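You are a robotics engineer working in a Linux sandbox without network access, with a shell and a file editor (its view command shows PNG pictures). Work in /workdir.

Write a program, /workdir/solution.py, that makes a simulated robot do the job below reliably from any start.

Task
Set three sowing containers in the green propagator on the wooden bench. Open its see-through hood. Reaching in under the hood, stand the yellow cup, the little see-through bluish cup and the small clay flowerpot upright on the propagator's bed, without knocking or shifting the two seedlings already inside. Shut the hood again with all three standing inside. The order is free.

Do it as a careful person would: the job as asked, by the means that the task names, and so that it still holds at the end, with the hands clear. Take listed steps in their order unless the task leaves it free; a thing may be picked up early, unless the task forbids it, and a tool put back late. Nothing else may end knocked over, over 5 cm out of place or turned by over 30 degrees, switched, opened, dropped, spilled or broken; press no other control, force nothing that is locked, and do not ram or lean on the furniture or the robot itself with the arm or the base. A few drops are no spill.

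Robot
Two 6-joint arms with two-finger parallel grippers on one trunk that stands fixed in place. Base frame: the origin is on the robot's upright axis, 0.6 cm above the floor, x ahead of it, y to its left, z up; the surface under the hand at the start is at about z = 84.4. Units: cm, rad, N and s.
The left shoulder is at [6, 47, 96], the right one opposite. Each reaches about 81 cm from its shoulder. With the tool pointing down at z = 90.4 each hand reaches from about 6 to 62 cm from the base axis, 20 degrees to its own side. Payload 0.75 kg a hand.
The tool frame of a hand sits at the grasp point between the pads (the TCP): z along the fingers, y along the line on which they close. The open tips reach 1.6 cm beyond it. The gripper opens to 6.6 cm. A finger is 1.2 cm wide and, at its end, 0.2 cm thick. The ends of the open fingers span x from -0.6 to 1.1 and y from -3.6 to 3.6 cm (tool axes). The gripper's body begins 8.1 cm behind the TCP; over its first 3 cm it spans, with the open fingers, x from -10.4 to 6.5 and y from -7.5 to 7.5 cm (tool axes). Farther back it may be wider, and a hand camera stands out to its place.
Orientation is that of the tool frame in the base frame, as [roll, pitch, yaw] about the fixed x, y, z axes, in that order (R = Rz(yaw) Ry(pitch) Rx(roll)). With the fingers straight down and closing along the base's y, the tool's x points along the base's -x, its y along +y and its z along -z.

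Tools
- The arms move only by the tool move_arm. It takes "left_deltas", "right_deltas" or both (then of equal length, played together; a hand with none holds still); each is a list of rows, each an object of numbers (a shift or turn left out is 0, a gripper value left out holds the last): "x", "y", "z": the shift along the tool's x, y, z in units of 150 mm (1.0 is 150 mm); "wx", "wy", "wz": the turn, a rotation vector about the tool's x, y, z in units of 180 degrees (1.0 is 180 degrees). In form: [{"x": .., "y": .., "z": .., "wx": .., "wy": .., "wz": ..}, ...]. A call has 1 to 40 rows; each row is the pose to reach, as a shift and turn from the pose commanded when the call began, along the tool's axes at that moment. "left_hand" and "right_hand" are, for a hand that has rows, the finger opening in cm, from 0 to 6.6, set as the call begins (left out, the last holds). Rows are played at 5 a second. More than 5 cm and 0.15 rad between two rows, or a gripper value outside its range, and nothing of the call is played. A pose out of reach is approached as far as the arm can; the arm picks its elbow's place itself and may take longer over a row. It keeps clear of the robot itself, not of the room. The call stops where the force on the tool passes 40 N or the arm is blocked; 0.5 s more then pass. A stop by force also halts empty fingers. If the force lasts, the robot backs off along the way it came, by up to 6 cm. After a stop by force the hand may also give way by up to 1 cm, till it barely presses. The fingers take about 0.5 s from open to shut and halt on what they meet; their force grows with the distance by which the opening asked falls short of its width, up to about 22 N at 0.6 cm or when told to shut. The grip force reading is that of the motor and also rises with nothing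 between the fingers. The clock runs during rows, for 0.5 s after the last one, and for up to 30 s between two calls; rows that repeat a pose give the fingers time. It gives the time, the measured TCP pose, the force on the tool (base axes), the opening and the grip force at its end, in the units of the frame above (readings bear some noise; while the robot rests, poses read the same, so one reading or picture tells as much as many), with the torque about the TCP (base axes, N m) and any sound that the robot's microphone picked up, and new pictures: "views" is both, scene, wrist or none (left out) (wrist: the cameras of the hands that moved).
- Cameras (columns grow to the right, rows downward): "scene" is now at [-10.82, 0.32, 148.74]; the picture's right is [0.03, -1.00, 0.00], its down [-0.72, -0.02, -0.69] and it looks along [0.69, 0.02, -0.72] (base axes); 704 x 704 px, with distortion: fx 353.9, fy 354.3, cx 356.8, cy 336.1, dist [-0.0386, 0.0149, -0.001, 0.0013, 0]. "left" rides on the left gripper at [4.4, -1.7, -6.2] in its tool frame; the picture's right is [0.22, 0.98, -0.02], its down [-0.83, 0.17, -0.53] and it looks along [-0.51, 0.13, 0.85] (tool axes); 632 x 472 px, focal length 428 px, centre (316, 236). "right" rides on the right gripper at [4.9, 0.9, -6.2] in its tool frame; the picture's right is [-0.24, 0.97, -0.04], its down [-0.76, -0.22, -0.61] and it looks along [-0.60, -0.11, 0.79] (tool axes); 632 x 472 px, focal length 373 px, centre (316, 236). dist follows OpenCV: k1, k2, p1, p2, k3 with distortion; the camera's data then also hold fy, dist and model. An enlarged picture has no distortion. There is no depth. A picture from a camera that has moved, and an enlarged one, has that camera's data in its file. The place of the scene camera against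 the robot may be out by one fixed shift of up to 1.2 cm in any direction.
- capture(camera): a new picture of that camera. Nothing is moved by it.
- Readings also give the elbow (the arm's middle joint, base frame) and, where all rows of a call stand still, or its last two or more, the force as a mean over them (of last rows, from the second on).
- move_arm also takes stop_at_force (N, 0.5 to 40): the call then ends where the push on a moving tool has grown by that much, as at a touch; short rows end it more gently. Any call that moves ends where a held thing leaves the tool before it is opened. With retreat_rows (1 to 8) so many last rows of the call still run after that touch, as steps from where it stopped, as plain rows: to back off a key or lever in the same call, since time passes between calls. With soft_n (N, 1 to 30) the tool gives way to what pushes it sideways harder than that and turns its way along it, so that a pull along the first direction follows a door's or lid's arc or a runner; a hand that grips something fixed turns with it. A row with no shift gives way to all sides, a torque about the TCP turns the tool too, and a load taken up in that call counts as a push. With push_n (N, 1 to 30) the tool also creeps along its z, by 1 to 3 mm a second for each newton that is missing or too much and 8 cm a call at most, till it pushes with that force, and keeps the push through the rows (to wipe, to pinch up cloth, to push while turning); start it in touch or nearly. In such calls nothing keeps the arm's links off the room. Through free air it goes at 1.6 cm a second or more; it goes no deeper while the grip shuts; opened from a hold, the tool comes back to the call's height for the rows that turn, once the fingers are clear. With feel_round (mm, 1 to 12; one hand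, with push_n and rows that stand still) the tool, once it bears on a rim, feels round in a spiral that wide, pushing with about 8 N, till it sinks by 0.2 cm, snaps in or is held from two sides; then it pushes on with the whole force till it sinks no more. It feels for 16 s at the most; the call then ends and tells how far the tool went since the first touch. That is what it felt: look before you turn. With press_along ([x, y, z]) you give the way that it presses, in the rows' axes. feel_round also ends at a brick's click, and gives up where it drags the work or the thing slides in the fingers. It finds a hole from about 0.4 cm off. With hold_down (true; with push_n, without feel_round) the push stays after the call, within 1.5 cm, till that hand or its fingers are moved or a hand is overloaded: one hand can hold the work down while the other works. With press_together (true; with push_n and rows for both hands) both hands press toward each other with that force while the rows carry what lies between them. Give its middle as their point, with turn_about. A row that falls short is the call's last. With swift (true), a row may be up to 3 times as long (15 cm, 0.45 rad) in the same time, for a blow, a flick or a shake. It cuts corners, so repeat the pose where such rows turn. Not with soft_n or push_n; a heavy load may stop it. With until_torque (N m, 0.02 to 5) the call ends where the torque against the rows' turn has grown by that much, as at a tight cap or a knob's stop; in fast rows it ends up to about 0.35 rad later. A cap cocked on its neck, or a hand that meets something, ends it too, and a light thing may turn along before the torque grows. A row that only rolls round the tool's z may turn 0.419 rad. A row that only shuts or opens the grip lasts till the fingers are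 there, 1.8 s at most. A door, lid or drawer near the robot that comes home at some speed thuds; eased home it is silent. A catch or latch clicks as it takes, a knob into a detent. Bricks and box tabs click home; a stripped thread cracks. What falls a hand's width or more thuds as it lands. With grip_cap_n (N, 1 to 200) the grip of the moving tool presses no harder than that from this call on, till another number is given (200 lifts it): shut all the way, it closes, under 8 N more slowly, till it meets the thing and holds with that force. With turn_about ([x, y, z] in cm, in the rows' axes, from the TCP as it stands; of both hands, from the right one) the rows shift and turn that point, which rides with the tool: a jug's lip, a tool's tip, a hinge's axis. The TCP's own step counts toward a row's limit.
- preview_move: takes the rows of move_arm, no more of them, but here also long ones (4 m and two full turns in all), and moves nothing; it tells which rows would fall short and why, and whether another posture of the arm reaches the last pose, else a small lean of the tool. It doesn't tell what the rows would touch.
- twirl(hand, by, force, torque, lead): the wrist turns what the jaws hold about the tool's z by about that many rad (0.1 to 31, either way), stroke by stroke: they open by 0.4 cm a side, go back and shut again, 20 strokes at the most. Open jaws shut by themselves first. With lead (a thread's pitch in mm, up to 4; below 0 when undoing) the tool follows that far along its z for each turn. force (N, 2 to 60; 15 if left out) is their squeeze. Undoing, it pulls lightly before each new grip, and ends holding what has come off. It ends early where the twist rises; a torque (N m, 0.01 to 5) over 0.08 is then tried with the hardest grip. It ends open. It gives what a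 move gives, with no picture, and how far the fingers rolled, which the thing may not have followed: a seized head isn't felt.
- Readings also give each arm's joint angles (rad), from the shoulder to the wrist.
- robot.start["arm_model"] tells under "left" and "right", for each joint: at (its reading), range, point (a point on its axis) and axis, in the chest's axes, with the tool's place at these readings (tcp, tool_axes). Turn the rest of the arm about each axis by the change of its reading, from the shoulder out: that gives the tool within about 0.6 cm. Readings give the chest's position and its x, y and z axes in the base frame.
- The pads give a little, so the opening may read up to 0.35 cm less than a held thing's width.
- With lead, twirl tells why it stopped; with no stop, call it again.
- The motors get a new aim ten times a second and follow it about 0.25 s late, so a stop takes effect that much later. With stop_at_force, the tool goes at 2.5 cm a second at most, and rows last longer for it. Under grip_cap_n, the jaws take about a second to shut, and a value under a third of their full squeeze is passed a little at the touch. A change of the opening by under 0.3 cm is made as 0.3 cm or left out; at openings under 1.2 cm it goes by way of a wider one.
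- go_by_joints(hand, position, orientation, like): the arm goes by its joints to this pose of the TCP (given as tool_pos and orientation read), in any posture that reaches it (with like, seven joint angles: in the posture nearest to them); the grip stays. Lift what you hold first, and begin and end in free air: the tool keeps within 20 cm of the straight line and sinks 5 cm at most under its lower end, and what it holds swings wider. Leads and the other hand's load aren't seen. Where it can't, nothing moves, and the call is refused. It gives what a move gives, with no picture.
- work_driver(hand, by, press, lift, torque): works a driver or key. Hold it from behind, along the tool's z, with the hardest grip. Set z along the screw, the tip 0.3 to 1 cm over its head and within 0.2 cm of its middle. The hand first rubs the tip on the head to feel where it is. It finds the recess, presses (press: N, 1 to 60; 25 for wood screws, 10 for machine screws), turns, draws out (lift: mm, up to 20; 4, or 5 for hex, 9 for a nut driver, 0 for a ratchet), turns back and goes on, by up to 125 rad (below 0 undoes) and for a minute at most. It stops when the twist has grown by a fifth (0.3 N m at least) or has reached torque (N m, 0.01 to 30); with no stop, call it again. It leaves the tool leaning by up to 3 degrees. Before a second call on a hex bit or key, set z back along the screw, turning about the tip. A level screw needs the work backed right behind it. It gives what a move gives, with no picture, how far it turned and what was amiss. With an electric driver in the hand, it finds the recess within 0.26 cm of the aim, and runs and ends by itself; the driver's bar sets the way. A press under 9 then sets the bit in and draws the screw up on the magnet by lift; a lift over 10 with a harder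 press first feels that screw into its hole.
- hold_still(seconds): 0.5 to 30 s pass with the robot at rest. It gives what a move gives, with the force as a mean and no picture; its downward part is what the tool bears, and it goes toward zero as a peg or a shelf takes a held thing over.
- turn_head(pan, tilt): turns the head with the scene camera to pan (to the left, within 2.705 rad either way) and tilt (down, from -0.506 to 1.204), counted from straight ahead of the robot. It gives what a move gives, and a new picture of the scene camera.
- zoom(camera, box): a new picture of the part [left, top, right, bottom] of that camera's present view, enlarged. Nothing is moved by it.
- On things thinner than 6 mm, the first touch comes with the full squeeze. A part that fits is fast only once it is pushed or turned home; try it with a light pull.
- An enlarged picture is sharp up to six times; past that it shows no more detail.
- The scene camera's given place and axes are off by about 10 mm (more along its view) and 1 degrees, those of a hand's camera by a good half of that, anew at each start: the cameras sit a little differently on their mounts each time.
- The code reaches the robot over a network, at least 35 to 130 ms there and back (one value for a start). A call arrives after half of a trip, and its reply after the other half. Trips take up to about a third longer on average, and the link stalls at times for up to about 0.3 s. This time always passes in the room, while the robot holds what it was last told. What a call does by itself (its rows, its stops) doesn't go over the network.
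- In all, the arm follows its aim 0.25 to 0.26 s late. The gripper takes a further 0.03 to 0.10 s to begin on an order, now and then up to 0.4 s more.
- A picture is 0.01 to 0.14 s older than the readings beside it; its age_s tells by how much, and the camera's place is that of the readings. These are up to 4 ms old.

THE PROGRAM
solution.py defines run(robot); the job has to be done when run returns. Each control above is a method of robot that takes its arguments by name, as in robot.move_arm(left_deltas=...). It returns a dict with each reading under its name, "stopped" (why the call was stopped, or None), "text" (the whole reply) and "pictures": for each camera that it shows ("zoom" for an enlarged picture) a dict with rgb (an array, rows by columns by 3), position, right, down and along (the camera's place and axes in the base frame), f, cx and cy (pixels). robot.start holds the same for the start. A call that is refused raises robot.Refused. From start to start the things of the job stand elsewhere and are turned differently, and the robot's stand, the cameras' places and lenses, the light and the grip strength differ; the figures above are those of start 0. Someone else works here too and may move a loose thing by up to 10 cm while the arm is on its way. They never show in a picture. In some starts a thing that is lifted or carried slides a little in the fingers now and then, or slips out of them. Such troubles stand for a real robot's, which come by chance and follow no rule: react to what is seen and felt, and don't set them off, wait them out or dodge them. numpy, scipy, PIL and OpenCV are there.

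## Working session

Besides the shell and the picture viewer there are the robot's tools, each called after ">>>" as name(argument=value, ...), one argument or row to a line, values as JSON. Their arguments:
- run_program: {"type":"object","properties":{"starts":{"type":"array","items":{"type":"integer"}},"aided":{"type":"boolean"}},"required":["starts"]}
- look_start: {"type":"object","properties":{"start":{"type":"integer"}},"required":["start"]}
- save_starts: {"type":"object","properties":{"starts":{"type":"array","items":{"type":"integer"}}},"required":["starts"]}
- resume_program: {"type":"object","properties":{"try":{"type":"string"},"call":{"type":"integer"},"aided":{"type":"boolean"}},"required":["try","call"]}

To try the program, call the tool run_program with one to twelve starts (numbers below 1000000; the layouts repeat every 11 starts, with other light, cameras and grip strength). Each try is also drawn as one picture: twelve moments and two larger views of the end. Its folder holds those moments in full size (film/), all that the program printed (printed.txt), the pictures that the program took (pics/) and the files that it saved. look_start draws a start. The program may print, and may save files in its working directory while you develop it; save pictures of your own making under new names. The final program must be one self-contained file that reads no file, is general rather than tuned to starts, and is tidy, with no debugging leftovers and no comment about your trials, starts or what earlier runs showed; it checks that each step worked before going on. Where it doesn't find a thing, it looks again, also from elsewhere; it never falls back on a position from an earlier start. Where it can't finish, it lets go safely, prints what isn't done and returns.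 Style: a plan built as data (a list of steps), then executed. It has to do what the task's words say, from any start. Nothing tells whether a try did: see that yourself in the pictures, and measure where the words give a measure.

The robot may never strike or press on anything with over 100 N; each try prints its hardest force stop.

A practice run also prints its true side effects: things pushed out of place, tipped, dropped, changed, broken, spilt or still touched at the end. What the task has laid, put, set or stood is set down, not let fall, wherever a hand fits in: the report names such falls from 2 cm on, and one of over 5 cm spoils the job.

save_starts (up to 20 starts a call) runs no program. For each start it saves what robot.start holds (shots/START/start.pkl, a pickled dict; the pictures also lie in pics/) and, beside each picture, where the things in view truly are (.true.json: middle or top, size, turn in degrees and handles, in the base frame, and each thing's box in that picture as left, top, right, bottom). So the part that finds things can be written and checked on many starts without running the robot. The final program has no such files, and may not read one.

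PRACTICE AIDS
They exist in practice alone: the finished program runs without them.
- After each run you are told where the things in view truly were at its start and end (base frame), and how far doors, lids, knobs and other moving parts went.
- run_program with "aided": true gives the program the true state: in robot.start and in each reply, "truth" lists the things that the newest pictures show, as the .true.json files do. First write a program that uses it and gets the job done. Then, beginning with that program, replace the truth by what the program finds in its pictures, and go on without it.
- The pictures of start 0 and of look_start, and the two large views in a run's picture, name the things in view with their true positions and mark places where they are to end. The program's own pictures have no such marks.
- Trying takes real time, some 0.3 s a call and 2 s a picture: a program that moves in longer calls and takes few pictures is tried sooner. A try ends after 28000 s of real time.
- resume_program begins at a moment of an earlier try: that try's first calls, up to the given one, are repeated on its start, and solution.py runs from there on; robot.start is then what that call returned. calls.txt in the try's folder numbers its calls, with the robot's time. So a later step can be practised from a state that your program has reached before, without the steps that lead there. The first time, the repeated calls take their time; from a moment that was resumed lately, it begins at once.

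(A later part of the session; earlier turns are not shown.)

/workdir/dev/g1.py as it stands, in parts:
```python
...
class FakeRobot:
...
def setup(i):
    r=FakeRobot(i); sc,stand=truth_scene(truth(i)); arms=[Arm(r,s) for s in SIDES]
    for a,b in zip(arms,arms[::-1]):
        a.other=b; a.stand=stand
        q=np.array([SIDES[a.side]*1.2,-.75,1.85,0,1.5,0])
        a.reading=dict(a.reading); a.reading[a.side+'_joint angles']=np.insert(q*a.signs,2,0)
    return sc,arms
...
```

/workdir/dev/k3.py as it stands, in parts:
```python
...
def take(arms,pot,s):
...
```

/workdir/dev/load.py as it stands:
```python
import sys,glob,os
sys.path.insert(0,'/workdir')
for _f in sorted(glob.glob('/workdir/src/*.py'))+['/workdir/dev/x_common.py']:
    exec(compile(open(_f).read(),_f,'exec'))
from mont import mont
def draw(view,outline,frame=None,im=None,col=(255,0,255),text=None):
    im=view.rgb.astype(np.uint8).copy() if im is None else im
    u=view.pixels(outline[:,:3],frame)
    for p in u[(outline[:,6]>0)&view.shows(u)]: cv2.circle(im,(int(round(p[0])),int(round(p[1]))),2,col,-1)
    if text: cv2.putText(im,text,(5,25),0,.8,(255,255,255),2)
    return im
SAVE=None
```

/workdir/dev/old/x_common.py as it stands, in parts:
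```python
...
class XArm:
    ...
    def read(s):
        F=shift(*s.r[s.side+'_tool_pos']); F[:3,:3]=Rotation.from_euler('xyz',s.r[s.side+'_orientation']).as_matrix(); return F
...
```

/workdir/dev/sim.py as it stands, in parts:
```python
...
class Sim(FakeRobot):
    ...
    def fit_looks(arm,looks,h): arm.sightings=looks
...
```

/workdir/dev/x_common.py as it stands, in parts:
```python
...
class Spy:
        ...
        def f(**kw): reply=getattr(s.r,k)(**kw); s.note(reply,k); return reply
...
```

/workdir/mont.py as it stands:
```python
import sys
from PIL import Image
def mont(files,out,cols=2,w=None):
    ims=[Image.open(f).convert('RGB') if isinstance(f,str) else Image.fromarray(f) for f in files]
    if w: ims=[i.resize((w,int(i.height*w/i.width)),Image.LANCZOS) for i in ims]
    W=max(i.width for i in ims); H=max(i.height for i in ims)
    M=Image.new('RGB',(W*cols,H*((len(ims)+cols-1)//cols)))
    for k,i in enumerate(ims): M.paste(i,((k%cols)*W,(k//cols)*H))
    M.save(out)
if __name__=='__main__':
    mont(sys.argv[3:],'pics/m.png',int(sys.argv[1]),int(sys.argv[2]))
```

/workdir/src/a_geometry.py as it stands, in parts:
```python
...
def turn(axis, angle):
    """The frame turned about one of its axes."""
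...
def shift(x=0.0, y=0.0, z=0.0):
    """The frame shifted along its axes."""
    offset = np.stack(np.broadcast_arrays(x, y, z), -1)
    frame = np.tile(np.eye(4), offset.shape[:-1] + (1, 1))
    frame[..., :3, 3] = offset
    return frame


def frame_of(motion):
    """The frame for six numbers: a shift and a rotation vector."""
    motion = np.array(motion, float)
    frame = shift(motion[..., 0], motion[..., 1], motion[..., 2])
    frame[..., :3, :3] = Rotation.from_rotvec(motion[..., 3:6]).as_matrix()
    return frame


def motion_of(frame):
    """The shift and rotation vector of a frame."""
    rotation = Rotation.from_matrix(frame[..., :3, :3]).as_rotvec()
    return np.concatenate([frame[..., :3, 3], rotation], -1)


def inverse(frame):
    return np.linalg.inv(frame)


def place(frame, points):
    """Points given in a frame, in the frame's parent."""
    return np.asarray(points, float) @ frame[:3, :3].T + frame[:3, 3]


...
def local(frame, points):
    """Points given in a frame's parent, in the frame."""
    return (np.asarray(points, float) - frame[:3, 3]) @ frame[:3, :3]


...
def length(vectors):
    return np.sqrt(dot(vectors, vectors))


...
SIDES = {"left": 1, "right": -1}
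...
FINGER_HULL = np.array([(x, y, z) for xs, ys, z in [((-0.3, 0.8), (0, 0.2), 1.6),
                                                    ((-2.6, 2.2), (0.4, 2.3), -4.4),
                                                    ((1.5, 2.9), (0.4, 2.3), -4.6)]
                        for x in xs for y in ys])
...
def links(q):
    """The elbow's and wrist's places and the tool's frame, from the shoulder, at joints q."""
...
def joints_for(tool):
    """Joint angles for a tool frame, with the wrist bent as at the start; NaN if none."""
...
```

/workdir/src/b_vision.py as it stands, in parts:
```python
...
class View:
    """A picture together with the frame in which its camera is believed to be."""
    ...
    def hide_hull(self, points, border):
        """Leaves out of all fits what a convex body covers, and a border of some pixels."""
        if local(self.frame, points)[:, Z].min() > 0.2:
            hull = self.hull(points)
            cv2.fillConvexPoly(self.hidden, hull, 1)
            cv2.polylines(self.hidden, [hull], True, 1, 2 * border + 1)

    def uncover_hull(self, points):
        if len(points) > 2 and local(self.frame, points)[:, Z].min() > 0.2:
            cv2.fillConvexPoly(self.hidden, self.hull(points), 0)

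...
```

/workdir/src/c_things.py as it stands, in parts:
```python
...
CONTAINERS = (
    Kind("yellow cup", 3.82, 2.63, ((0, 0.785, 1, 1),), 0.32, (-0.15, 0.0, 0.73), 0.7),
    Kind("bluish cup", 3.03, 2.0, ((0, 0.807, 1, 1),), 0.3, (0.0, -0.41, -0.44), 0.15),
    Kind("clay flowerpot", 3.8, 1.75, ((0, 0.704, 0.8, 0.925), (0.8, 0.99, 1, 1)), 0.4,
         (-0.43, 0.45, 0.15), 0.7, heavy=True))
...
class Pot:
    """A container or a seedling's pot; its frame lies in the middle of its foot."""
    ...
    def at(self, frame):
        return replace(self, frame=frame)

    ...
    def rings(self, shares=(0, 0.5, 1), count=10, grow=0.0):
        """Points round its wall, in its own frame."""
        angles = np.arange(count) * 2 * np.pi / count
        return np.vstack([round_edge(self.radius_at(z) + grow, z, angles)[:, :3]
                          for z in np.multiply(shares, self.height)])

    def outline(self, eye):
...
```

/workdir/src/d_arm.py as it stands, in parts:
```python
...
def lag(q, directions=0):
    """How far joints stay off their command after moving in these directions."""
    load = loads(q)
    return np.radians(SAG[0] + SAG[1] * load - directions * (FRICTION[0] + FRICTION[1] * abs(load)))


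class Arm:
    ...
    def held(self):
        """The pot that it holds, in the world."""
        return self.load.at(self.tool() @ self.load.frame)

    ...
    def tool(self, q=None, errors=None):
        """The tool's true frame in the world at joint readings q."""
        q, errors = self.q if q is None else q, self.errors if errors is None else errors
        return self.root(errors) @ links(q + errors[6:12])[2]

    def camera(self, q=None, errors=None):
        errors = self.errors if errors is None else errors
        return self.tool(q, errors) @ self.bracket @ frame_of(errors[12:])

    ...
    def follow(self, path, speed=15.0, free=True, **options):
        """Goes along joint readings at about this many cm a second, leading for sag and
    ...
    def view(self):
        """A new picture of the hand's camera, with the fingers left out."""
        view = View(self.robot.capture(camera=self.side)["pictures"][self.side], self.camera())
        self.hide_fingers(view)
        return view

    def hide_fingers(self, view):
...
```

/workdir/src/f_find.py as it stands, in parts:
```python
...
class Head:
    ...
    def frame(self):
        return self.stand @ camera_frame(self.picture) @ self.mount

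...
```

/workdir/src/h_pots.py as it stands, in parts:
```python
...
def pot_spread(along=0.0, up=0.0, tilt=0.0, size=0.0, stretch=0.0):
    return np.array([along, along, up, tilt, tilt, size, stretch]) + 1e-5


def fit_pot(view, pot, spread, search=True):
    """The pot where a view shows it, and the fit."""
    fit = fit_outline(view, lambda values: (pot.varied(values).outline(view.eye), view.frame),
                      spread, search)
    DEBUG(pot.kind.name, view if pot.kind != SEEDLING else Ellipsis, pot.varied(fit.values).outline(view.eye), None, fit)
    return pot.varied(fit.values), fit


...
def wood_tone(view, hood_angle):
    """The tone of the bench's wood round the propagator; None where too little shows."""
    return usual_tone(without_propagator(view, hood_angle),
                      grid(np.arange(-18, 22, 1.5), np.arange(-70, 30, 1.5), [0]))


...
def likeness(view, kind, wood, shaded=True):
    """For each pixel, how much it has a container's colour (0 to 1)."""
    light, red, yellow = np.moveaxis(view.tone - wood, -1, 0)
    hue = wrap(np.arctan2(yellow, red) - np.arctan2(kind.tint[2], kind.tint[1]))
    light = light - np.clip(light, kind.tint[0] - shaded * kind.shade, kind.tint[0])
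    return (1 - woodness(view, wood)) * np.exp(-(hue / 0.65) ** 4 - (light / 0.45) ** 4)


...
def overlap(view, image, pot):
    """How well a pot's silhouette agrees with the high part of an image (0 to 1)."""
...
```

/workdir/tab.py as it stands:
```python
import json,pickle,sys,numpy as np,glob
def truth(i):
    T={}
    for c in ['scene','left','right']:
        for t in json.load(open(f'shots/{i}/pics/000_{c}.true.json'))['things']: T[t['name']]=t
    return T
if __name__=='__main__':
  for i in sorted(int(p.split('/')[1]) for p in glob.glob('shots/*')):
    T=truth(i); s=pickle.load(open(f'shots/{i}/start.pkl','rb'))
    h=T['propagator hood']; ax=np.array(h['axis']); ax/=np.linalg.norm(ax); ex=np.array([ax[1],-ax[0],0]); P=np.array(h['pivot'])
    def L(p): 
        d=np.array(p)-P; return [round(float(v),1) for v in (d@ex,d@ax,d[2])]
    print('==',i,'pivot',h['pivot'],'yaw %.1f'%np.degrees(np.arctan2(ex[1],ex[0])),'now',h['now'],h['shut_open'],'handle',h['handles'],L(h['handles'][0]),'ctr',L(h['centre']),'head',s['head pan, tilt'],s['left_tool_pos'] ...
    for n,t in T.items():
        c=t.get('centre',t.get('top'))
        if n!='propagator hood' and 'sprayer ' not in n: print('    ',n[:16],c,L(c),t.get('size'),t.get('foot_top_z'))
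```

View /workdir/pics/m.png

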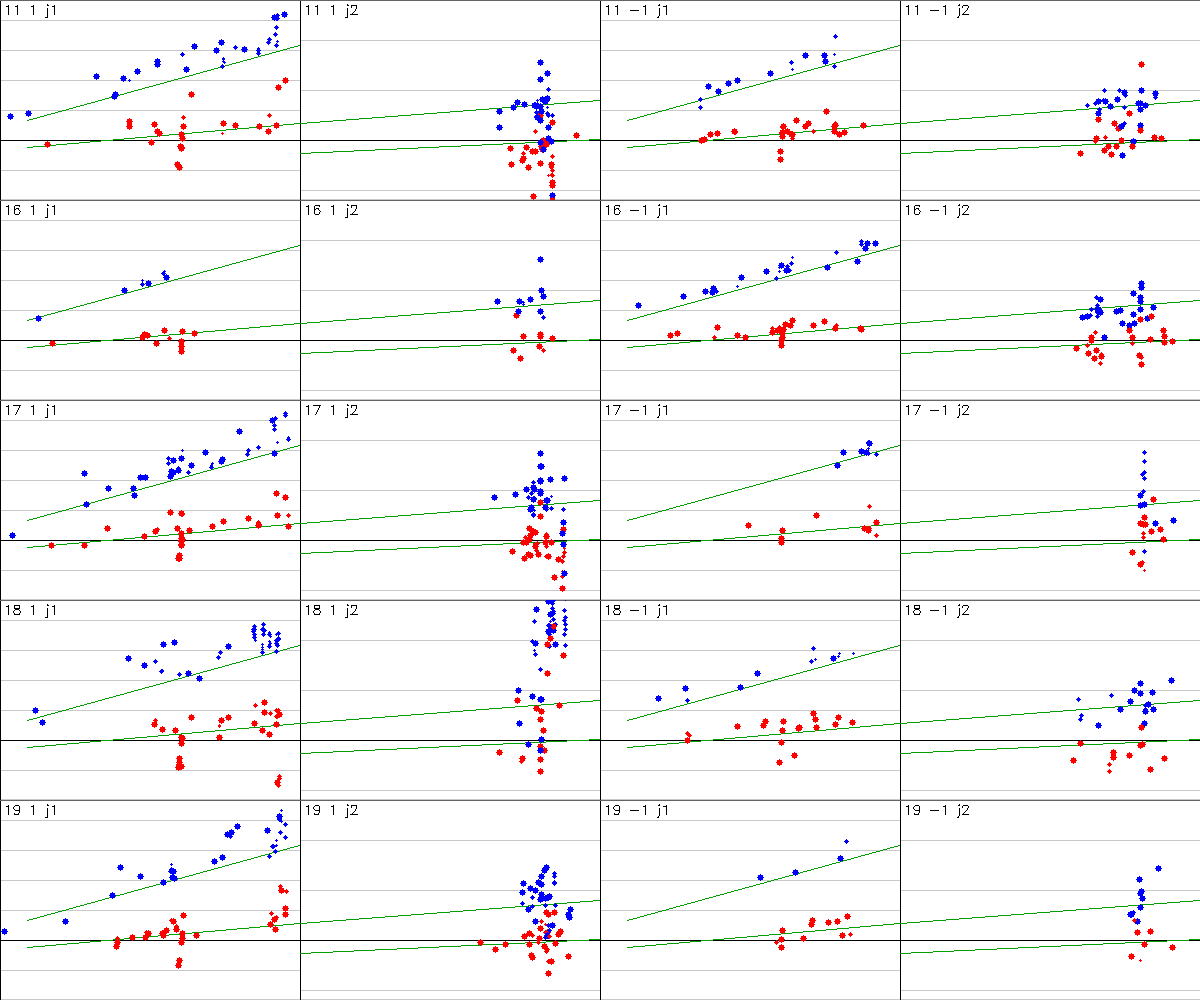

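```bash
cd /workdir; cat > dev/k10.py <<'E'
from g1 import *
from scipy.optimize import least_squares
import re
np.set_printoptions(precision=3)
def seg(d,side,c0,c1,qstop,mine):
    D=np.loadtxt(d+'/follow.txt'); D=D[(D[:,2]>0)&(D[:,1]==SIDES[side])&(D[:,12]>.7)&(D[:,0]>c0)&(D[:,0]<c1)]
    tgt,q,lead,dr=D[:,10:16],D[:,16:22],D[:,22:28],D[:,28:34]; mv=np.abs(q-D[:,4:10])
    def res(e):
        c=joints_for(mine@frame_of(e)@inverse(mine)@links(tgt+lead)[2])
        return (np.nan_to_num(np.degrees(q-c-lag(q,dr)))*(mv>.0015)).ravel()
    e=least_squares(res,np.zeros(6),loss='soft_l1',f_scale=.1).x
    print(d,side,len(D),'e',e,'rms',res(0*e).std().round(2),res(e).std().round(2))
    print('   true cmd - q',np.degrees(joints_for(mine@frame_of(e))-qstop),' mine - q',np.degrees(joints_for(mine)-qstop))
    print('   true cmd vs FK(q): base shift',(mine@frame_of(e)-links(qstop)[2])[:3,3],'rot',motion_of(inverse(links(qstop)[2])@mine@frame_of(e))[3:])
def Q(side,a): return np.delete(a,2)*np.array([-SIDES[side],1,1,-SIDES[side],1,-SIDES[side]])
rest=lambda q:links(q-lag(q))[2]
def lastcmd(d,side,c):
    D=np.loadtxt(d+'/follow.txt'); r=D[(D[:,1]==SIDES[side])&(D[:,0]<c)][-1]; return links(r[10:16]+r[22:28])[2]
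def stops(d):
    t=open(d+'/debug.txt').read(); out=[]
    times=[float(l.split()[1]) for l in open(d+'/calls.txt')]
    for m in re.finditer(r'# STOPPED.*?\((\w+) hand\).*?time: (\S+).*?left_joint angles: (\[.*?\]).*?right_joint angles: (\[.*?\])',t,re.S):
        out.append((1+int(np.argmin(np.abs(np.array(times)-float(m[2])))),m[1],{'left':Q('left',eval(m[3])),'right':Q('right',eval(m[4]))}))
    return out
for d in sys.argv[1:]:
    S=stops(d); st=FakeRobot(int(d.split('start')[1])).start
    for side in SIDES:
        q=Q(side,st[side+'_joint angles'])
        seg(d,side,0,S[0][0] if S else 999,q,rest(q))
        if S:
            c,who,qs=S[-1]
            try: print('  after stop of',who,c); seg(d,side,c,999,qs[side],rest(qs[side]) if who==side else lastcmd(d,side,c))
            except Exception as e: print(e)
E
cd dev; python3 k10.py ../runs/020_start1* 2>&1 | cut -c1-170
```

```text
numpy/_core/_methods.py:222: RuntimeWarning: Degrees of freedom <= 0 for sl
  ret = _var(a, axis=axis, dtype=dtype, out=out, ddof=ddof,
numpy/_core/_methods.py:180: RuntimeWarning: invalid value encountered in d
  arrmean = um.true_divide(arrmean, div, out=arrmean,
numpy/_core/_methods.py:214: RuntimeWarning: invalid value encountered in s
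  ret = ret.dtype.type(ret / rcount)
../runs/020_start11 left 46 e [-0.163 -0.005  0.092 -0.001  0.003 -0.001] rms 0.43 0.28
   true cmd - q [-0.051 -0.266 -0.436  0.051 -0.071 -0.102]  mine - q [-0.    -0.628 -0.316  0.001 -0.028 -0.   ]
   true cmd vs FK(q): base shift [ 0.011 -0.005  0.327] rot [-0.001 -0.013 -0.001]
  after stop of left 250
../runs/020_start11 left 18 e [-0.469 -0.083  0.745  0.005 -0.015  0.001] rms 0.49 0.22
   true cmd - q [ 0.027 -0.587 -1.218 -0.144  0.518  0.09 ]  mine - q [ 0.    -1.754 -0.343  0.035 -0.07  -0.014]
   true cmd vs FK(q): base shift [ 0.082 -0.207  1.452] rot [-0.01   0.02  -0.004]
../runs/020_start11 right 46 e [-0.045 -0.006  0.095  0.     0.003  0.001] rms 0.25 0.23
   true cmd - q [-0.008 -0.48  -0.25  -0.006 -0.043  0.03 ]  mine - q [ 0.    -0.628 -0.317  0.001 -0.028 -0.   ]
   true cmd vs FK(q): base shift [-0.107 -0.005  0.325] rot [ 0.    -0.013  0.001]
  after stop of left 250
../runs/020_start11 right 0 e [0. 0. 0. 0. 0. 0.] rms nan nan
   true cmd - q [-0.281 -0.218 -0.361  0.183  0.733 -0.063]  mine - q [-0.281 -0.218 -0.361  0.183  0.733 -0.063]
   true cmd vs FK(q): base shift [-0.094  0.221  0.34 ] rot [-0.003  0.003  0.003]
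../runs/020_start16 left 20 e [-0.109  0.018  0.181 -0.001  0.005 -0.002] rms 0.32 0.19
   true cmd - q [-0.019 -0.344 -0.19   0.073 -0.126 -0.131]  mine - q [ 0.    -0.625 -0.316 -0.001 -0.028  0.   ]
   true cmd vs FK(q): base shift [-0.041  0.016  0.237] rot [-0.001 -0.012 -0.002]
../runs/020_start16 right 52 e [-0.13  -0.022  0.113  0.     0.003  0.002] rms 0.23 0.17
   true cmd - q [-0.049 -0.341 -0.331 -0.002 -0.107  0.04 ]  mine - q [ 0.    -0.627 -0.316  0.001 -0.028 -0.   ]
   true cmd vs FK(q): base shift [-0.021 -0.021  0.307] rot [ 0.    -0.014  0.002]
../runs/020_start17 left 46 e [-0.066 -0.052  0.169  0.     0.003  0.   ] rms 0.24 0.17
   true cmd - q [-0.102 -0.504 -0.082 -0.028 -0.213 -0.104]  mine - q [ 0.    -0.63  -0.317 -0.    -0.027  0.   ]
   true cmd vs FK(q): base shift [-0.085 -0.052  0.251] rot [ 0.    -0.014  0.   ]
  after stop of left 205
../runs/020_start17 left 23 e [-0.442  0.173  0.541 -0.003 -0.009  0.001] rms 0.51 0.2
   true cmd - q [-0.064 -0.621 -1.51  -0.373  0.322  0.36 ]  mine - q [ 0.    -1.769 -0.357  0.071 -0.112 -0.003]
   true cmd vs FK(q): base shift [-0.021 -0.309  1.853] rot [-0.01   0.029 -0.005]
../runs/020_start17 right 25 e [-0.056 -0.032  0.087  0.002  0.003  0.001] rms 0.28 0.26
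   true cmd - q [ 0.012 -0.458 -0.284 -0.115 -0.037  0.024]  mine - q [ 0.    -0.628 -0.317 -0.001 -0.028  0.   ]
   true cmd vs FK(q): base shift [-0.095 -0.033  0.333] rot [ 0.002 -0.014  0.001]
  after stop of left 205
../runs/020_start17 right 0 e [0. 0. 0. 0. 0. 0.] rms nan nan
   true cmd - q [-0.006 -0.178 -0.888  0.241 -0.258  0.275]  mine - q [-0.006 -0.178 -0.888  0.241 -0.258  0.275]
   true cmd vs FK(q): base shift [ 0.025 -0.304  0.59 ] rot [-0.004 -0.023  0.004]
../runs/020_start18 left 14 e [ 0.003  0.027  0.072  0.002  0.002 -0.002] rms 0.27 0.26
   true cmd - q [ 0.146 -0.59  -0.202 -0.101 -0.039  0.009]  mine - q [-0.    -0.627 -0.316  0.    -0.028 -0.   ]
   true cmd vs FK(q): base shift [-0.155  0.028  0.346] rot [ 0.002 -0.015 -0.002]
  after stop of right 124
../runs/020_start18 left 66 e [ 0.005 -0.052 -0.771 -0.006 -0.023  0.002] rms 0.84 0.36
   true cmd - q [ 0.195 -0.925 -0.11   0.002 -0.192  0.012]  mine - q [ 0.435 -0.195  0.395 -0.338 -0.115  0.086]
   true cmd vs FK(q): base shift [-0.114 -0.137  0.702] rot [-0.    -0.021 -0.003]
../runs/020_start18 right 32 e [-0.138  0.016  0.131  0.001  0.005  0.001] rms 0.32 0.28
   true cmd - q [ 0.084 -0.296 -0.333 -0.059 -0.083  0.121]  mine - q [-0.    -0.628 -0.316 -0.001 -0.028  0.   ]
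   true cmd vs FK(q): base shift [-0.013  0.016  0.289] rot [ 0.001 -0.012  0.001]
  after stop of right 124
../runs/020_start18 right 1 e [ 0.554 -0.042  0.707  0.002  0.012 -0.004] rms 0.42 0.0
   true cmd - q [-0.07  -0.33  -1.825 -0.052  0.513 -0.227]  mine - q [ 0.    -1.782 -0.37  -0.042 -0.162  0.01 ]
   true cmd vs FK(q): base shift [0.172 0.076 1.724] rot [ 0.003 -0.028 -0.   ]
../runs/020_start19 left 40 e [-0.043 -0.029  0.078 -0.001  0.005 -0.001] rms 0.31 0.25
   true cmd - q [-0.124 -0.434 -0.326  0.068  0.048 -0.168]  mine - q [ 0.    -0.63  -0.317 -0.001 -0.028  0.   ]
   true cmd vs FK(q): base shift [-0.108 -0.03   0.343] rot [-0.001 -0.012 -0.001]
  after stop of right 148
../runs/020_start19 left 18 e [ 0.281  0.005 -0.324 -0.003 -0.011  0.002] rms 0.46 0.16
   true cmd - q [ 0.111 -0.982 -0.368 -0.071 -0.044 -0.028]  mine - q [ 0.201 -0.017 -1.043 -0.264  0.309 -0.074]
   true cmd vs FK(q): base shift [-0.034 -0.11   0.875] rot [ 0.001 -0.024 -0.002]
../runs/020_start19 right 15 e [-0.09  -0.028  0.143  0.     0.004  0.002] rms 0.25 0.2
   true cmd - q [-0.052 -0.424 -0.2   -0.023 -0.144  0.031]  mine - q [ 0.    -0.628 -0.316 -0.001 -0.028  0.   ]
   true cmd vs FK(q): base shift [-0.06  -0.029  0.276] rot [ 0.    -0.013  0.002]
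  after stop of right 148
../runs/020_start19 right 1 e [-0.226 -0.33  -0.137  0.002 -0.008 -0.002] rms 0.31 0.0
   true cmd - q [ 0.316 -1.112 -1.028  0.397  0.404 -0.501]  mine - q [ 0.    -1.493 -0.331 -0.266 -0.011 -0.006]
   true cmd vs FK(q): base shift [-0.207  0.328  1.664] rot [0.018 0.012 0.017]
```

```bash
cd /workdir; cat > dev/k11.py <<'E'
from load import *
edges=[.3,.5,.6,.7,.8,.9,1,1.2,1.5,2,3]
print(edges)
for d in sys.argv[1:]:
    D=np.loadtxt(d+'/follow.txt'); q=D[:,16:22]; F=length(D[:,43:46]); 
    print(d[-11:],' '.join('%2d:%4.0f'%(m.sum(),F[m].max(initial=0)) for a,b in zip(edges,edges[1:]) for m in [(q[:,2]>=a)&(q[:,2]<b)]), ' F*sin max %.1f'%np.max(F*np.sin((q[:,2]-.196)/2)*(q[:,2]<1.3)))
E
python3 dev/k11.py runs/019_start1[245] runs/019_start2* runs/020*
```

```text
[0.3, 0.5, 0.6, 0.7, 0.8, 0.9, 1, 1.2, 1.5, 2, 3]
019_start12  0:   0  0:   0  0:   0 10:  38  6:  37  0:   0  1:  26 16:  22 17:  21 30:  20  F*sin max 12.0
019_start14  0:   0  1:  31  2:  10  3:  28  5:  31  6:  23  7:  27 20:  23 14:  18 21:  15  F*sin max 11.2
019_start15  0:   0  0:   0  0:   0  1:  30  0:   0  2:  21 16:  25 25:  22 16:  18 21:  14  F*sin max 12.1
019_start20  0:   0  0:   0  3:  31  6:  37 11:  34  9:  31  9:  24 12:  20 16:  19 26:  31  F*sin max 11.3
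019_start21  0:   0  1:  29  2:  23  9:  34  2:  14  0:   0  0:   0 17:  23 15:  16 27:  15  F*sin max 11.4
020_start11  0:   0  5:  36  5:  36 13:  37  1:  20  6:  31 10:  29 40:  23 26:  19 26:  19  F*sin max 12.2
020_start16  2:  33  1:  35  1:  11  1:  34  6:  30  1:  11  6:  22 21:  24 22:  17 21:  14  F*sin max 11.6
020_start17  0:   0  1:  29 10:  39 10:  36 16:  34  2:  33  6:  23 27:  24 30:  20 10:  15  F*sin max 12.1
020_start18  2:  32  4:  37  6:  29 19:  36 11:  29  9:  29 34:  27 19:  22 18:  20 17:  16  F*sin max 12.0
020_start19  0:   0  0:   0  8:  34 12:  36  5:  33  4:  29  6:  27 35:  24 11:  19 12:  18  F*sin max 12.1
```

```bash
cd /workdir; grep -n -B7 "from hand" runs/020_start11/debug.txt | grep -E "#[0-9]+ (clay|yellow|bluish)|from hand" | sed -n 1,26p | cut -c1-150; cat mont.py
```

```text
65-  #030 yellow cup 0.89 0.89 [-0.17 -0.37  0.    0.   -0.    0.    0.  ]
67-  #031 bluish cup 0.81 1.00 [-0.19 -0.44  0.   -0.   -0.    0.   -0.  ]
69-  #032 clay flowerpot 0.86 0.59 [ 0.18  0.31 -0.03  0.   -0.   -0.   -0.  ]
70:  # from hand clay f mid [  2.96 -30.91   3.37] tilt 0 | true-est [-0.14 -0.11  0.03] tilt 0 dr 0.01 0.86 0.79
73-  #033 clay flowerpot 0.56 0.30 [ 0.05  0.31 -0.21 -0.06  0.03 -0.   -0.  ]
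74-  #034 clay flowerpot 0.56 0.59 [ 0.04  0.17 -0.54  0.    0.13 -0.   -0.  ]
75-  #035 clay flowerpot 0.54 0.63 [ 0.29 -0.11 -0.64  0.01  0.12 -0.   -0.  ]
76-  #036 clay flowerpot 0.55 0.49 [0.01 0.22 0.09 0.06 0.08 0.   0.  ]
77-  #037 clay flowerpot 0.55 0.53 [ 0.54 -0.12 -0.37  0.    0.01 -0.   -0.  ]
78:  # from hand clay f mid [  3.09 -30.88   4.15] tilt 4 | true-est [-0.36  0.16  0.35] tilt 2 dr 0.01 0.56 0.66
84-  #038 clay flowerpot 0.56 0.31 [ 0.01 -0.05  0.12 -0.01  0.03  0.    0.  ]
85-  #039 clay flowerpot 0.54 0.48 [ 0.02 -0.07 -0.32  0.05  0.1  -0.   -0.  ]
86-  #040 clay flowerpot 0.60 0.36 [ 0.18 -0.14 -0.07  0.03  0.06 -0.   -0.  ]
87-  #041 clay flowerpot 0.58 0.51 [-0.    0.22  0.01  0.06 -0.03  0.   -0.  ]
88-  #042 clay flowerpot 0.57 0.54 [ 0.49 -0.42 -0.14  0.05 -0.02 -0.   -0.  ]
89:  # from hand clay f mid [ -4.97 -28.95   3.62] tilt 4 | true-est [ 0.04 -0.03  1.28] tilt 5 dr 0.01 0.6 0.66
93-  #043 clay flowerpot 0.53 0.59 [ 0.15 -0.01 -0.5  -0.04  0.01 -0.   -0.  ]
94-  #044 clay flowerpot 0.58 0.54 [ 0.14  0.04 -0.01  0.03 -0.08 -0.   -0.  ]
95-  #045 clay flowerpot 0.58 0.54 [ 0.32 -0.28 -0.06  0.03 -0.07 -0.   -0.  ]
96-  #046 clay flowerpot 0.61 0.54 [ 0.13  0.05  0.7   0.07 -0.13  0.    0.  ]
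97-  #047 clay flowerpot 0.62 0.55 [ 0.47 -0.54  0.57  0.05 -0.12  0.    0.  ]
98:  # from hand clay f mid [-13.76 -28.15   3.85] tilt 9 | true-est [ 0.02 -0.67  2.25] tilt 7 dr 0.01 0.61 0.59
104-  #048 clay flowerpot 0.85 0.68 [-0.   -0.07  0.01 -0.    0.   -0.    0.  ]
105:  # from hand clay f mid [-13.94 -29.03   3.41] tilt 0 | true-est [ 0.   -0.08 -0.01] tilt 0 dr 0.01 0.85 0.82
115-  #052 yellow cup 0.89 0.89 [-0.16 -0.37  0.    0.   -0.    0.    0.  ]
117-  #053 bluish cup 0.81 1.00 [-0.19 -0.43  0.   -0.   -0.    0.   -0.  ]
import sys
from PIL import Image
def mont(files,out,cols=2,w=None):
    ims=[Image.open(f).convert('RGB') if isinstance(f,str) else Image.fromarray(f) for f in files]
    if w: ims=[i.resize((w,int(i.height*w/i.width)),Image.LANCZOS) for i in ims]
    W=max(i.width for i in ims); H=max(i.height for i in ims)
    M=Image.new('RGB',(W*cols,H*((len(ims)+cols-1)//cols)))
    for k,i in enumerate(ims): M.paste(i,((k%cols)*W,(k//cols)*H))
    M.save(out)
if __name__=='__main__':
    mont(sys.argv[3:],'pics/m.png',int(sys.argv[1]),int(sys.argv[2]))
```

```bash
cd /workdir; python3 mont.py 3 420 runs/020_start11/d03[23]_* runs/020_start11/d034* runs/020_start11/d038* runs/020_start11/d040* runs/020_start11/d046*; ls runs/020_start11/pics | head -5; ls runs/020_start11/pics | wc -l; cat runs/020_start11/pics/$(ls runs/020_start11/pics | grep right.json | sed -n 12p)
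```

```text
000_left.json
000_left.png
000_right.json
000_right.png
000_scene.json
290
{"position": [44.91, -17.31, 99.96], "right": [0.8243, 0.5457, -0.1504], "down": [0.5661, -0.7901, 0.2354], "along": [0.0097, -0.2791, -0.9602], "f": 344.8, "cx": 316.0, "cy": 236.0, "age_s": 0.082}
```

View /workdir/pics/m.png

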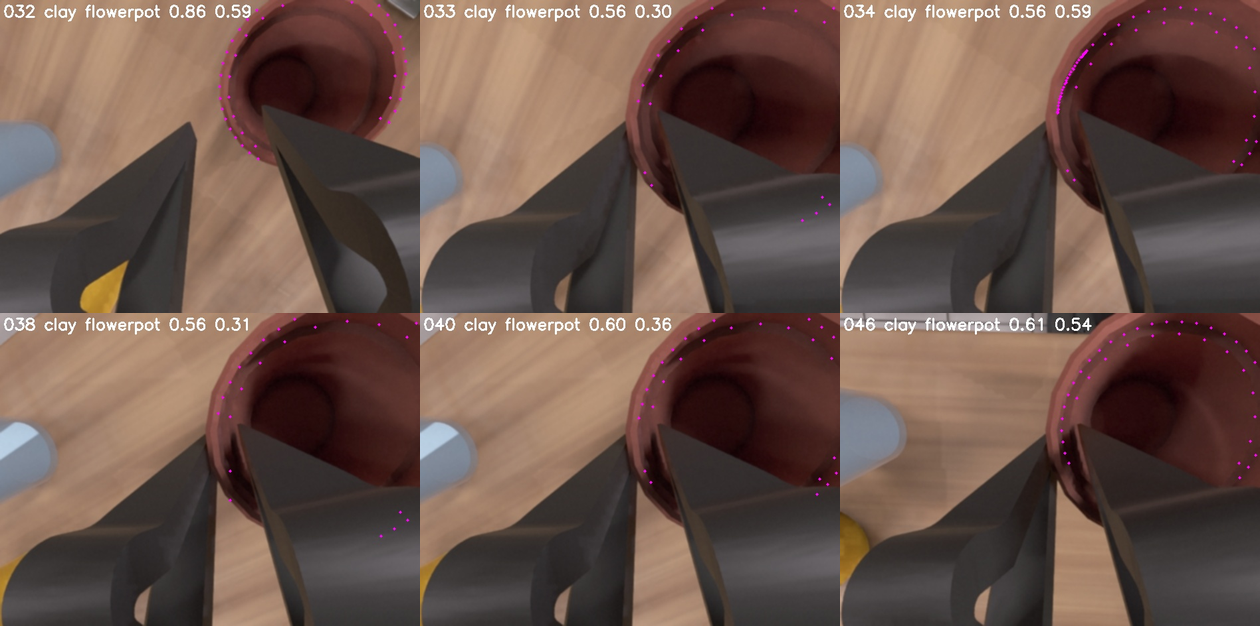

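```bash
cd /workdir; cat > dev/mk_held.py <<'E'
from g1 import *
import re,json
from PIL import Image
def build(d):
    n=int(d.split('start')[1]); sc,arms=setup(n); A={a.side:a for a in arms}
    calls=[l.split()[3] for l in open(d+'/calls.txt')]
    files=[f for f in sorted(glob.glob(d+'/pics/*.png')) if re.search('left|right',f) and '/000_' not in f]
    caps=[i+1 for i,c in enumerate(calls) if c=='capture']; assert len(caps)==len(files),(len(caps),len(files))
    D=np.loadtxt(d+'/follow.txt')
    def setq(a,q,w=6.6): a.reading=dict(a.reading); a.reading[a.side+'_joint angles']=np.insert(q*a.signs,2,0); a.reading[a.side+'_width']=w
    def get(i):
        p=json.load(open(files[i][:-3]+'json')); p['rgb']=np.array(Image.open(files[i]).convert('RGB')); s='left' if 'left' in files[i] else 'right'
        return A[s],p,D[(D[:,1]==SIDES[s])&(D[:,0]<caps[i])][:,16:22]
    lines=open(d+'/debug.txt').read().split('\n')
    end=[int(re.search(r'call (\d+)',l)[1]) for l in lines if l.startswith('STEP take the hands')][0]
    looks={s:[] for s in A}
    for i in range(len(caps)):
        if caps[i]<=end:
            a,p,Q=get(i); setq(a,Q[-1]); v=View(p,a.camera()); a.hide_fingers(v); looks[a.side].append((Q[-1],v))
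    for s,a in A.items():
        fit_looks(a,looks[s],sc.hood_angle); t=[wood_tone(v,sc.hood_angle) for _,v in looks[s]]; t=[x for x in t if x is not None]; a.wood=np.median(t,0) if t else None
    N=sum('# from hand' in l for l in lines); i=len(caps)-N; out=[]; cur=None
    vec=lambda s:np.array(s.split(),float)
    for l in lines:
        if '# gripped' in l: cur=dict(run=d,width=float(l.split()[-1]),looks=[],pot=pot); out.append(cur)
        if '# released' in l or 'TROUBLE' in l: cur=None
        if '# from hand' in l:
            m=re.search(r'hand (\w).*mid \[(.*?)\] tilt (\d+) \| true-est \[(.*?)\] tilt (\S+) dr (\S+)',l); kind=[k for k in CONTAINERS if k.name[0]==m[1]][0]
            a,p,Q=get(i); r=sc.containers[kind].radius-float(m[6]); i+=1
            if cur is None: pot=(CONTAINERS.index(kind),shift(*vec(m[2])-[0,0,r*kind.height/2]),r,r*kind.height); continue
            if not cur['looks']: cur.update(side=a.side,errors=a.errors,wood=a.wood,n=n,qgrip=Q[-2])
            cur['looks'].append(dict(file=files[i-1],q=Q[-1],true=vec(m[2])+vec(m[4]),tilt=float(m[5]),old=vec(m[4]),stale='(old)' in l))
    return out
for d in sys.argv[1:]:
    o=build(d); pickle.dump(o,open(d+'/held.pkl','wb')); print(d,[len(c['looks']) for c in o])
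E
export OMP_NUM_THREADS=1; cd dev; (python3 mk_held.py /workdir/runs/019_start1[245] /workdir/runs/019_start2* & python3 mk_held.py /workdir/runs/020_*; wait) 2>&1 | tail -20
```

```text
  File "/workdir/dev/g1.py", line 6, in setup
    r=FakeRobot(i); sc,stand=truth_scene(truth(i)); arms=[Arm(r,s) for s in SIDES]
                                         ~~~~~^^^
  File "/workdir/tab.py", line 5, in truth
    for t in json.load(open(f'shots/{i}/pics/000_{c}.true.json'))['things']: T[t['name']]=t
                       ~~~~^^^^^^^^^^^^^^^^^^^^^^^^^^^^^^^^^^^^^
FileNotFoundError: [Errno 2] No such file or directory: 'shots/12/pics/000_scene.true.json'
Traceback (most recent call last):
  File "/workdir/dev/mk_held.py", line 35, in <module>
    o=build(d); pickle.dump(o,open(d+'/held.pkl','wb')); print(d,[len(c['looks']) for c in o])
  File "/workdir/dev/mk_held.py", line 5, in build
    n=int(d.split('start')[1]); sc,arms=setup(n); A={a.side:a for a in arms}
                                        ~~~~~^^^
  File "/workdir/dev/g1.py", line 6, in setup
    r=FakeRobot(i); sc,stand=truth_scene(truth(i)); arms=[Arm(r,s) for s in SIDES]
                                         ~~~~~^^^
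  File "/workdir/tab.py", line 5, in truth
    for t in json.load(open(f'shots/{i}/pics/000_{c}.true.json'))['things']: T[t['name']]=t
                       ~~~~^^^^^^^^^^^^^^^^^^^^^^^^^^^^^^^^^^^^^
FileNotFoundError: [Errno 2] No such file or directory: 'shots/11/pics/000_scene.true.json'
```

```bash
cd /workdir; export OMP_NUM_THREADS=1; (python3 dev/mk_held.py runs/019_start1[245] runs/019_start2* & python3 dev/mk_held.py runs/020_*; wait) 2>&1 | tail -12
```

```text
runs/020_start11 [3, 2, 4, 5, 3, 1, 5]
runs/020_start16 [5, 4, 5]
runs/020_start17 [5, 3, 4, 1, 4]
runs/020_start18 [4, 5, 5]
runs/020_start19 [6, 5, 2, 3]
runs/019_start12 [3, 2, 2]
runs/019_start14 [2, 2, 2, 2]
runs/019_start15 [2, 2, 2]
runs/019_start20 [2, 2, 2, 2]
runs/019_start21 [2, 2, 2]
```

```bash
cd /workdir; cat > dev/held.py <<'E'
from g1 import *
import json
from PIL import Image
def cases(part=None):
    C=[c for f in sorted(glob.glob('runs/*/held.pkl')) for c in pickle.load(open(f,'rb')) if c['looks']]
    return list(enumerate(C))
def prepare(c):
    sc,arms=setup(c['n']); a=[a for a in arms if a.side==c['side']][0]; a.errors=c['errors']; a.wood=c['wood']
    def setq(q): a.reading=dict(a.reading); a.reading[a.side+'_joint angles']=np.insert(q*a.signs,2,0); a.reading[a.side+'_width']=c['width']
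    setq(c['qgrip']); pot=Pot(CONTAINERS[c['pot'][0]],*c['pot'][1:])
    def look(l):
        setq(l['q']); p=json.load(open(l['file'][:-3]+'json')); p['rgb']=np.array(Image.open(l['file']).convert('RGB'))
        a.robot.capture=lambda camera:{'pictures':{camera:p}}; return p
    return a,pot,look
def evaluate(args):
    (i,c),take,check,show=args
    a,pot,look=prepare(c); take(a,pot); out=[]; ims=[]
    for l in c['looks']:
        look(l); check(a); h=a.held; out.append(np.r_[i,l['true']-h.middle,np.degrees(h.tilt),l['tilt'],l['old']])
        if show: v=a.view(); ims.append(draw(v,h.outline(v.eye),text='%d %s t%.0f/%.0f'%(i,(l['true']-h.middle).round(1),np.degrees(h.tilt),l['tilt'])))
    return out,ims
def report(take,check,only=None,verbose=True):
    from multiprocessing import Pool
    with Pool(2) as P: R=P.map(evaluate,[(c,take,check,only) for c in cases() if not only or c[0] in only],1)
    E=np.array([r for o,_ in R for r in o]); 
    if only: mont([im for _,ims in R for im in ims][:12],'pics/m.png',4,330)
    print('new p50/90/100 xy',np.percentile(length(E[:,1:3]),[50,90,100]),'z',np.percentile(abs(E[:,3]),[50,90,100]),'tilt',np.percentile(abs(E[:,4]-E[:,5]),[50,90,100]),'| old',np.percentile(length(E[:,6:8]),[50,90,100]),np.percentile(abs(E[:,8]),[50,90,100]))
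    if verbose: print(' '.join('%d:%s%.0f/%.0f'%(e[0],e[1:4].round(1),e[4],e[5]) for e in E if length(e[1:4])>1.05 or abs(e[4]-e[5])>5))
def take0(a,pot): a.load=pot.at(inverse(a.tool())@pot.frame)
def nothing(a): pass
if __name__=='__main__':
    report(take0,nothing); report(take0,check_load)
E
export OMP_NUM_THREADS=1; time python3 dev/held.py
```

```text
new p50/90/100 xy [0.33 0.7  1.29] z [0.24 0.48 1.64] tilt [ 1.59  4.08 12.8 ] | old [0.24 0.75 1.11] [0.21 0.55 2.25]
2:[ 0.1  0.9 -0.4]0/13 2:[ 0.3  0.8 -0.9]14/1 7:[ 0.7  0.3 -0.1]0/6 11:[ 0.   0.7 -0.8]5/5 13:[ 0.  -0.1 -0.1]1/6 13:[ 1.2  0.2 -1.5]8/5 16:[-0.3  0.1 -0.3]0/6 33:[-0.2  0.4 -0.2]1/7 37:[ 0.8  0.1 -0.3]1/9 37:[ 1.2  0.4 -1.6]1/5
new p50/90/100 xy [0.21 0.59 0.95] z [0.22 0.54 0.73] tilt [0.61 2.46 8.61] | old [0.24 0.75 1.11] [0.21 0.55 2.25]
0:[-0.9  0.1  0.5]8/2 17:[ 0.6 -0.2  0.7]11/2 17:[0.7 0.2 0.7]11/5 18:[-0.3  0.4  0.2]12/7 35:[-0.1  0.1  0.3]0/6 35:[-0.2  0.   0.3]2/7
real	0m48.199s
user	1m31.575s
sys	0m1.782s
```

```bash
cd /workdir; cat > dev/held2.py <<'E'
from held import *
import load as L
def take(a,pot):
    p=local(pot.frame,a.tool()[:3,3]); a.load=a.nominal=pot.at(inverse(a.tool())@pot.frame@turn(Z,np.arctan2(p[Y],p[X])-np.pi/2))
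CFG=dict(scale=2,chan=.3,ov=1,aniso=1,pen=.02)
def small_view(a,k):
    p=dict(a.robot.capture(camera=a.side)['pictures'][a.side])
    p.update(rgb=cv2.resize(p['rgb'],None,fx=1/k,fy=1/k,interpolation=cv2.INTER_AREA),f=p['f']/k,cx=(p['cx']+.5)/k-.5,cy=(p['cy']+.5)/k-.5)
    v=View(p,a.camera())
    for side in (1,-1): v.hide_hull(place(a.tool(),(FINGER_HULL+[0,a.width/2,0])*[1,side,1]),int(12/k))
    wall=place(a.load.frame,a.load.rings((.6,1),24)); v.uncover_hull(place(a.tool(),wall[wall[:,X]>1.8]))
    return v
def check(a):
    c=CFG; v=small_view(a,c['scale']); im=likeness(v,a.load.kind,a.wood)
    if c['chan']: v.tone=np.dstack([v.tone,np.float32(c['chan']*im)])
    sp=np.array([.35,.25,.3,.04,.1,1e-5,1e-5]) if c['aniso'] else pot_spread(.4,.3,.09)
    G=[a.held]+[a.nominal.at(a.tool()@a.nominal.frame@shift(z=-s)) for s in (0,.8,1.6)]
    R=[fit_pot(v,g,sp) for g in G]
    S=[f.support*overlap(v,im,p)**c['ov']-c['pen']*length(p.middle-a.held.middle) for p,f in R]
    p=R[int(np.argmax(S))][0]; a.load=p.at(inverse(a.tool())@p.frame)
if __name__=='__main__':
  for ch in eval(sys.argv[1]):
    old=dict(CFG); CFG.update(ch); print(ch); report(take,check,eval(sys.argv[2]) if len(sys.argv)>2 else None); CFG.update(old)
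E
export OMP_NUM_THREADS=1; time python3 dev/held2.py "[{},dict(chan=0),dict(aniso=0),dict(scale=1),dict(scale=1,chan=0),dict(ov=0)]"
```

```text
{}
new p50/90/100 xy [0.2  0.58 0.84] z [0.22 0.48 0.75] tilt [0.78 2.72 4.25] | old [0.24 0.75 1.11] [0.21 0.55 2.25]

{'chan': 0}
new p50/90/100 xy [0.22 0.6  0.87] z [0.21 0.53 1.15] tilt [0.7  2.78 8.79] | old [0.24 0.75 1.11] [0.21 0.55 2.25]
17:[ 0.5 -0.4  0.7]11/2 17:[ 0.8 -0.1  0.8]13/5 17:[0.8 0.4 0.7]10/7 35:[ 0.1 -0.6  1.2]9/2
{'aniso': 0}
new p50/90/100 xy [0.22 0.6  0.8 ] z [0.2  0.49 0.79] tilt [0.8  2.33 8.9 ] | old [0.24 0.75 1.11] [0.21 0.55 2.25]
17:[ 0.6 -0.   0.6]11/2
{'scale': 1}
new p50/90/100 xy [0.21 0.58 0.87] z [0.2  0.53 0.91] tilt [0.6  2.51 9.49] | old [0.24 0.75 1.11] [0.21 0.55 2.25]
17:[ 0.5 -0.4  0.8]11/2 17:[ 0.6 -0.   0.9]10/5 17:[0.6 0.4 0.8]7/7 34:[0.3 0.1 0.1]5/0
{'scale': 1, 'chan': 0}
new p50/90/100 xy [0.21 0.5  0.89] z [0.17 0.53 1.85] tilt [0.62 2.57 4.36] | old [0.24 0.75 1.11] [0.21 0.55 2.25]
17:[-0.2 -0.2  1.8]5/2 17:[-0.1 -0.2  1.8]6/5 17:[-0.  -0.4  1.8]5/7 25:[ 0.6 -0.7 -0.6]1/2
{'ov': 0}
new p50/90/100 xy [0.21 0.58 0.84] z [0.25 0.52 1.88] tilt [0.74 2.72 4.25] | old [0.24 0.75 1.11] [0.21 0.55 2.25]
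17:[-0.2 -0.2  1.8]5/2 17:[-0.1 -0.2  1.9]5/5 17:[-0.1 -0.3  1.8]5/7
real	3m21.687s
user	6m25.415s
sys	0m5.005s
```

```bash
cd /workdir; grep -E "STEP (pick|carry|stand)|planned|arrangement|stand costs|route|# move|TROUBLE" runs/020_start11/debug.txt | cut -c1-200 | head -48
```

```text
  # arrangement 43.2 42.9
  # planned clay flowerpot l 15.9 [-3.  6.] lean 33 flip 1 via (r 1.0 [-14. -29.] lean 25 flip 1)
  # planned yellow cup r 5.1 [ -4.2 -14.4] lean 49 flip 0
  # planned bluish cup l 10.9 [-5.8 14.4] lean 33 flip 1 via (r 1.0 [-14. -33.] lean 33 flip 1)
STEP pick up the clay flowerpot | call 69 t 232.3 real 451
  # move r 1.0 [-14. -29.] lean 25 flip 1
STEP carry it to a handier place on the bench | call 82 t 254.6 real 485
  # stand costs [0.65 0.66 0.66] [0. 0. 0.]
  # carry route 0.1 True
  # route right [[3.0, -31.0, 1.0], [1.0, -30.0, 1.0], [-1.0, -30.0, 1.0], [-4.0, -29.0, 1.0], [-6.0, -29.0, 1.0], [-8.0, -29.0, 1.0], [-11.0, -29.0, 1.0], [-14.0, -29.0, 1.0]]
  # stand costs [0.43 0.44 0.46] [0. 0. 0.]
  # carry route 0.1 True
  # route right [[-5.0, -29.0, 0.0], [-7.0, -29.0, 0.0], [-8.0, -29.0, 1.0], [-9.0, -29.0, 1.0], [-11.0, -29.0, 1.0], [-12.0, -29.0, 1.0], [-14.0, -29.0, 1.0]]
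STEP stand it there | call 86 t 268.2 real 513
  # stand costs [1.26 1.42 2.08] [0.04 0.   0.08]
STEP pick up the clay flowerpot | call 96 t 280.5 real 542
  # move l 22.2 [-3.  6.] lean 33 flip 1
STEP carry it to the bed | call 113 t 318.4 real 619
  # stand costs [12.94 15.52 17.24] [0.08 0.11 0.08]
  # carry route 0.1 True
  # route left [[-14.0, -29.0, 2.0], [-15.0, -27.0, 6.0], [-15.0, -22.0, 8.0], [-16.0, -14.0, 9.0], [-16.0, -6.0, 9.0], [-17.0, 2.0, 10.0], [-14.0, 8.0, 11.0], [-7.0, 7.0, 8.0]]
  # stand costs [inf inf inf] [0.11 0.08 0.11]
  # TROUBLE Couldn't carry it to the bed: there is no way to its place for the clay flowerpot.
  # arrangement 44.4 47.3
  # arrangement 45.0 44.6
  # planned yellow cup r 8.0 [ -4.2 -14.4] lean 49 flip 0
  # planned clay flowerpot l 6.1 [-5.8  7.2] lean 41 flip 1
  # planned bluish cup l 11.1 [-6.6 15.6] lean 33 flip 1 via (r 1.0 [-14. -33.] lean 33 flip 1)
STEP pick up the yellow cup | call 132 t 387.1 real 845
  # move r 8.0 [ -4.2 -14.4] lean 49 flip 0
  # move r 8.0 [ -4.2 -14.4] lean 49 flip 0
STEP carry it to the bed | call 149 t 416.1 real 908
  # stand costs [2.51 2.63 2.81] [0. 0. 0.]
  # carry route 0.1 True
  # route right [[-3.0, -50.0, 1.0], [-5.0, -46.0, 3.0], [-6.0, -41.0, 5.0], [-7.0, -36.0, 8.0], [-8.0, -30.0, 9.0], [-10.0, -24.0, 10.0], [-11.0, -17.0, 10.0], [-6.0, -15.0, 7.0]]
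  # stand costs [3.48 3.61 3.88] [0.08 0.08 0.08]
  # carry route 0.1 True
  # route right [[-8.0, -24.0, 10.0], [-8.0, -22.0, 9.0], [-7.0, -20.0, 8.0], [-7.0, -18.0, 8.0], [-7.0, -17.0, 7.0], [-5.0, -16.0, 7.0], [-4.0, -14.0, 7.0]]
STEP stand it there | call 155 t 432.6 real 952
  # stand costs [3.04 3.2  3.51] [0.06 0.08 0.04]
STEP pick up the clay flowerpot | call 165 t 443.8 real 982
  # move l 6.1 [-5.8  7.2] lean 41 flip 1
STEP carry it to the bed | call 184 t 489.8 real 1077
  # stand costs [4.09 4.36 4.52] [0.   0.   0.08]
  # carry route 0.1 True
  # route left [[-16.0, -24.0, 2.0], [-18.0, -25.0, 5.0], [-17.0, -21.0, 10.0], [-16.0, -14.0, 10.0], [-16.0, -6.0, 10.0], [-15.0, 1.0, 10.0], [-15.0, 7.0, 10.0], [-9.0, 7.0, 7.0]]
STEP stand it there | call 192 t 507.1 real 1121
  # stand costs [4.15 4.49 5.3 ] [0.06 0.04 0.03]
```

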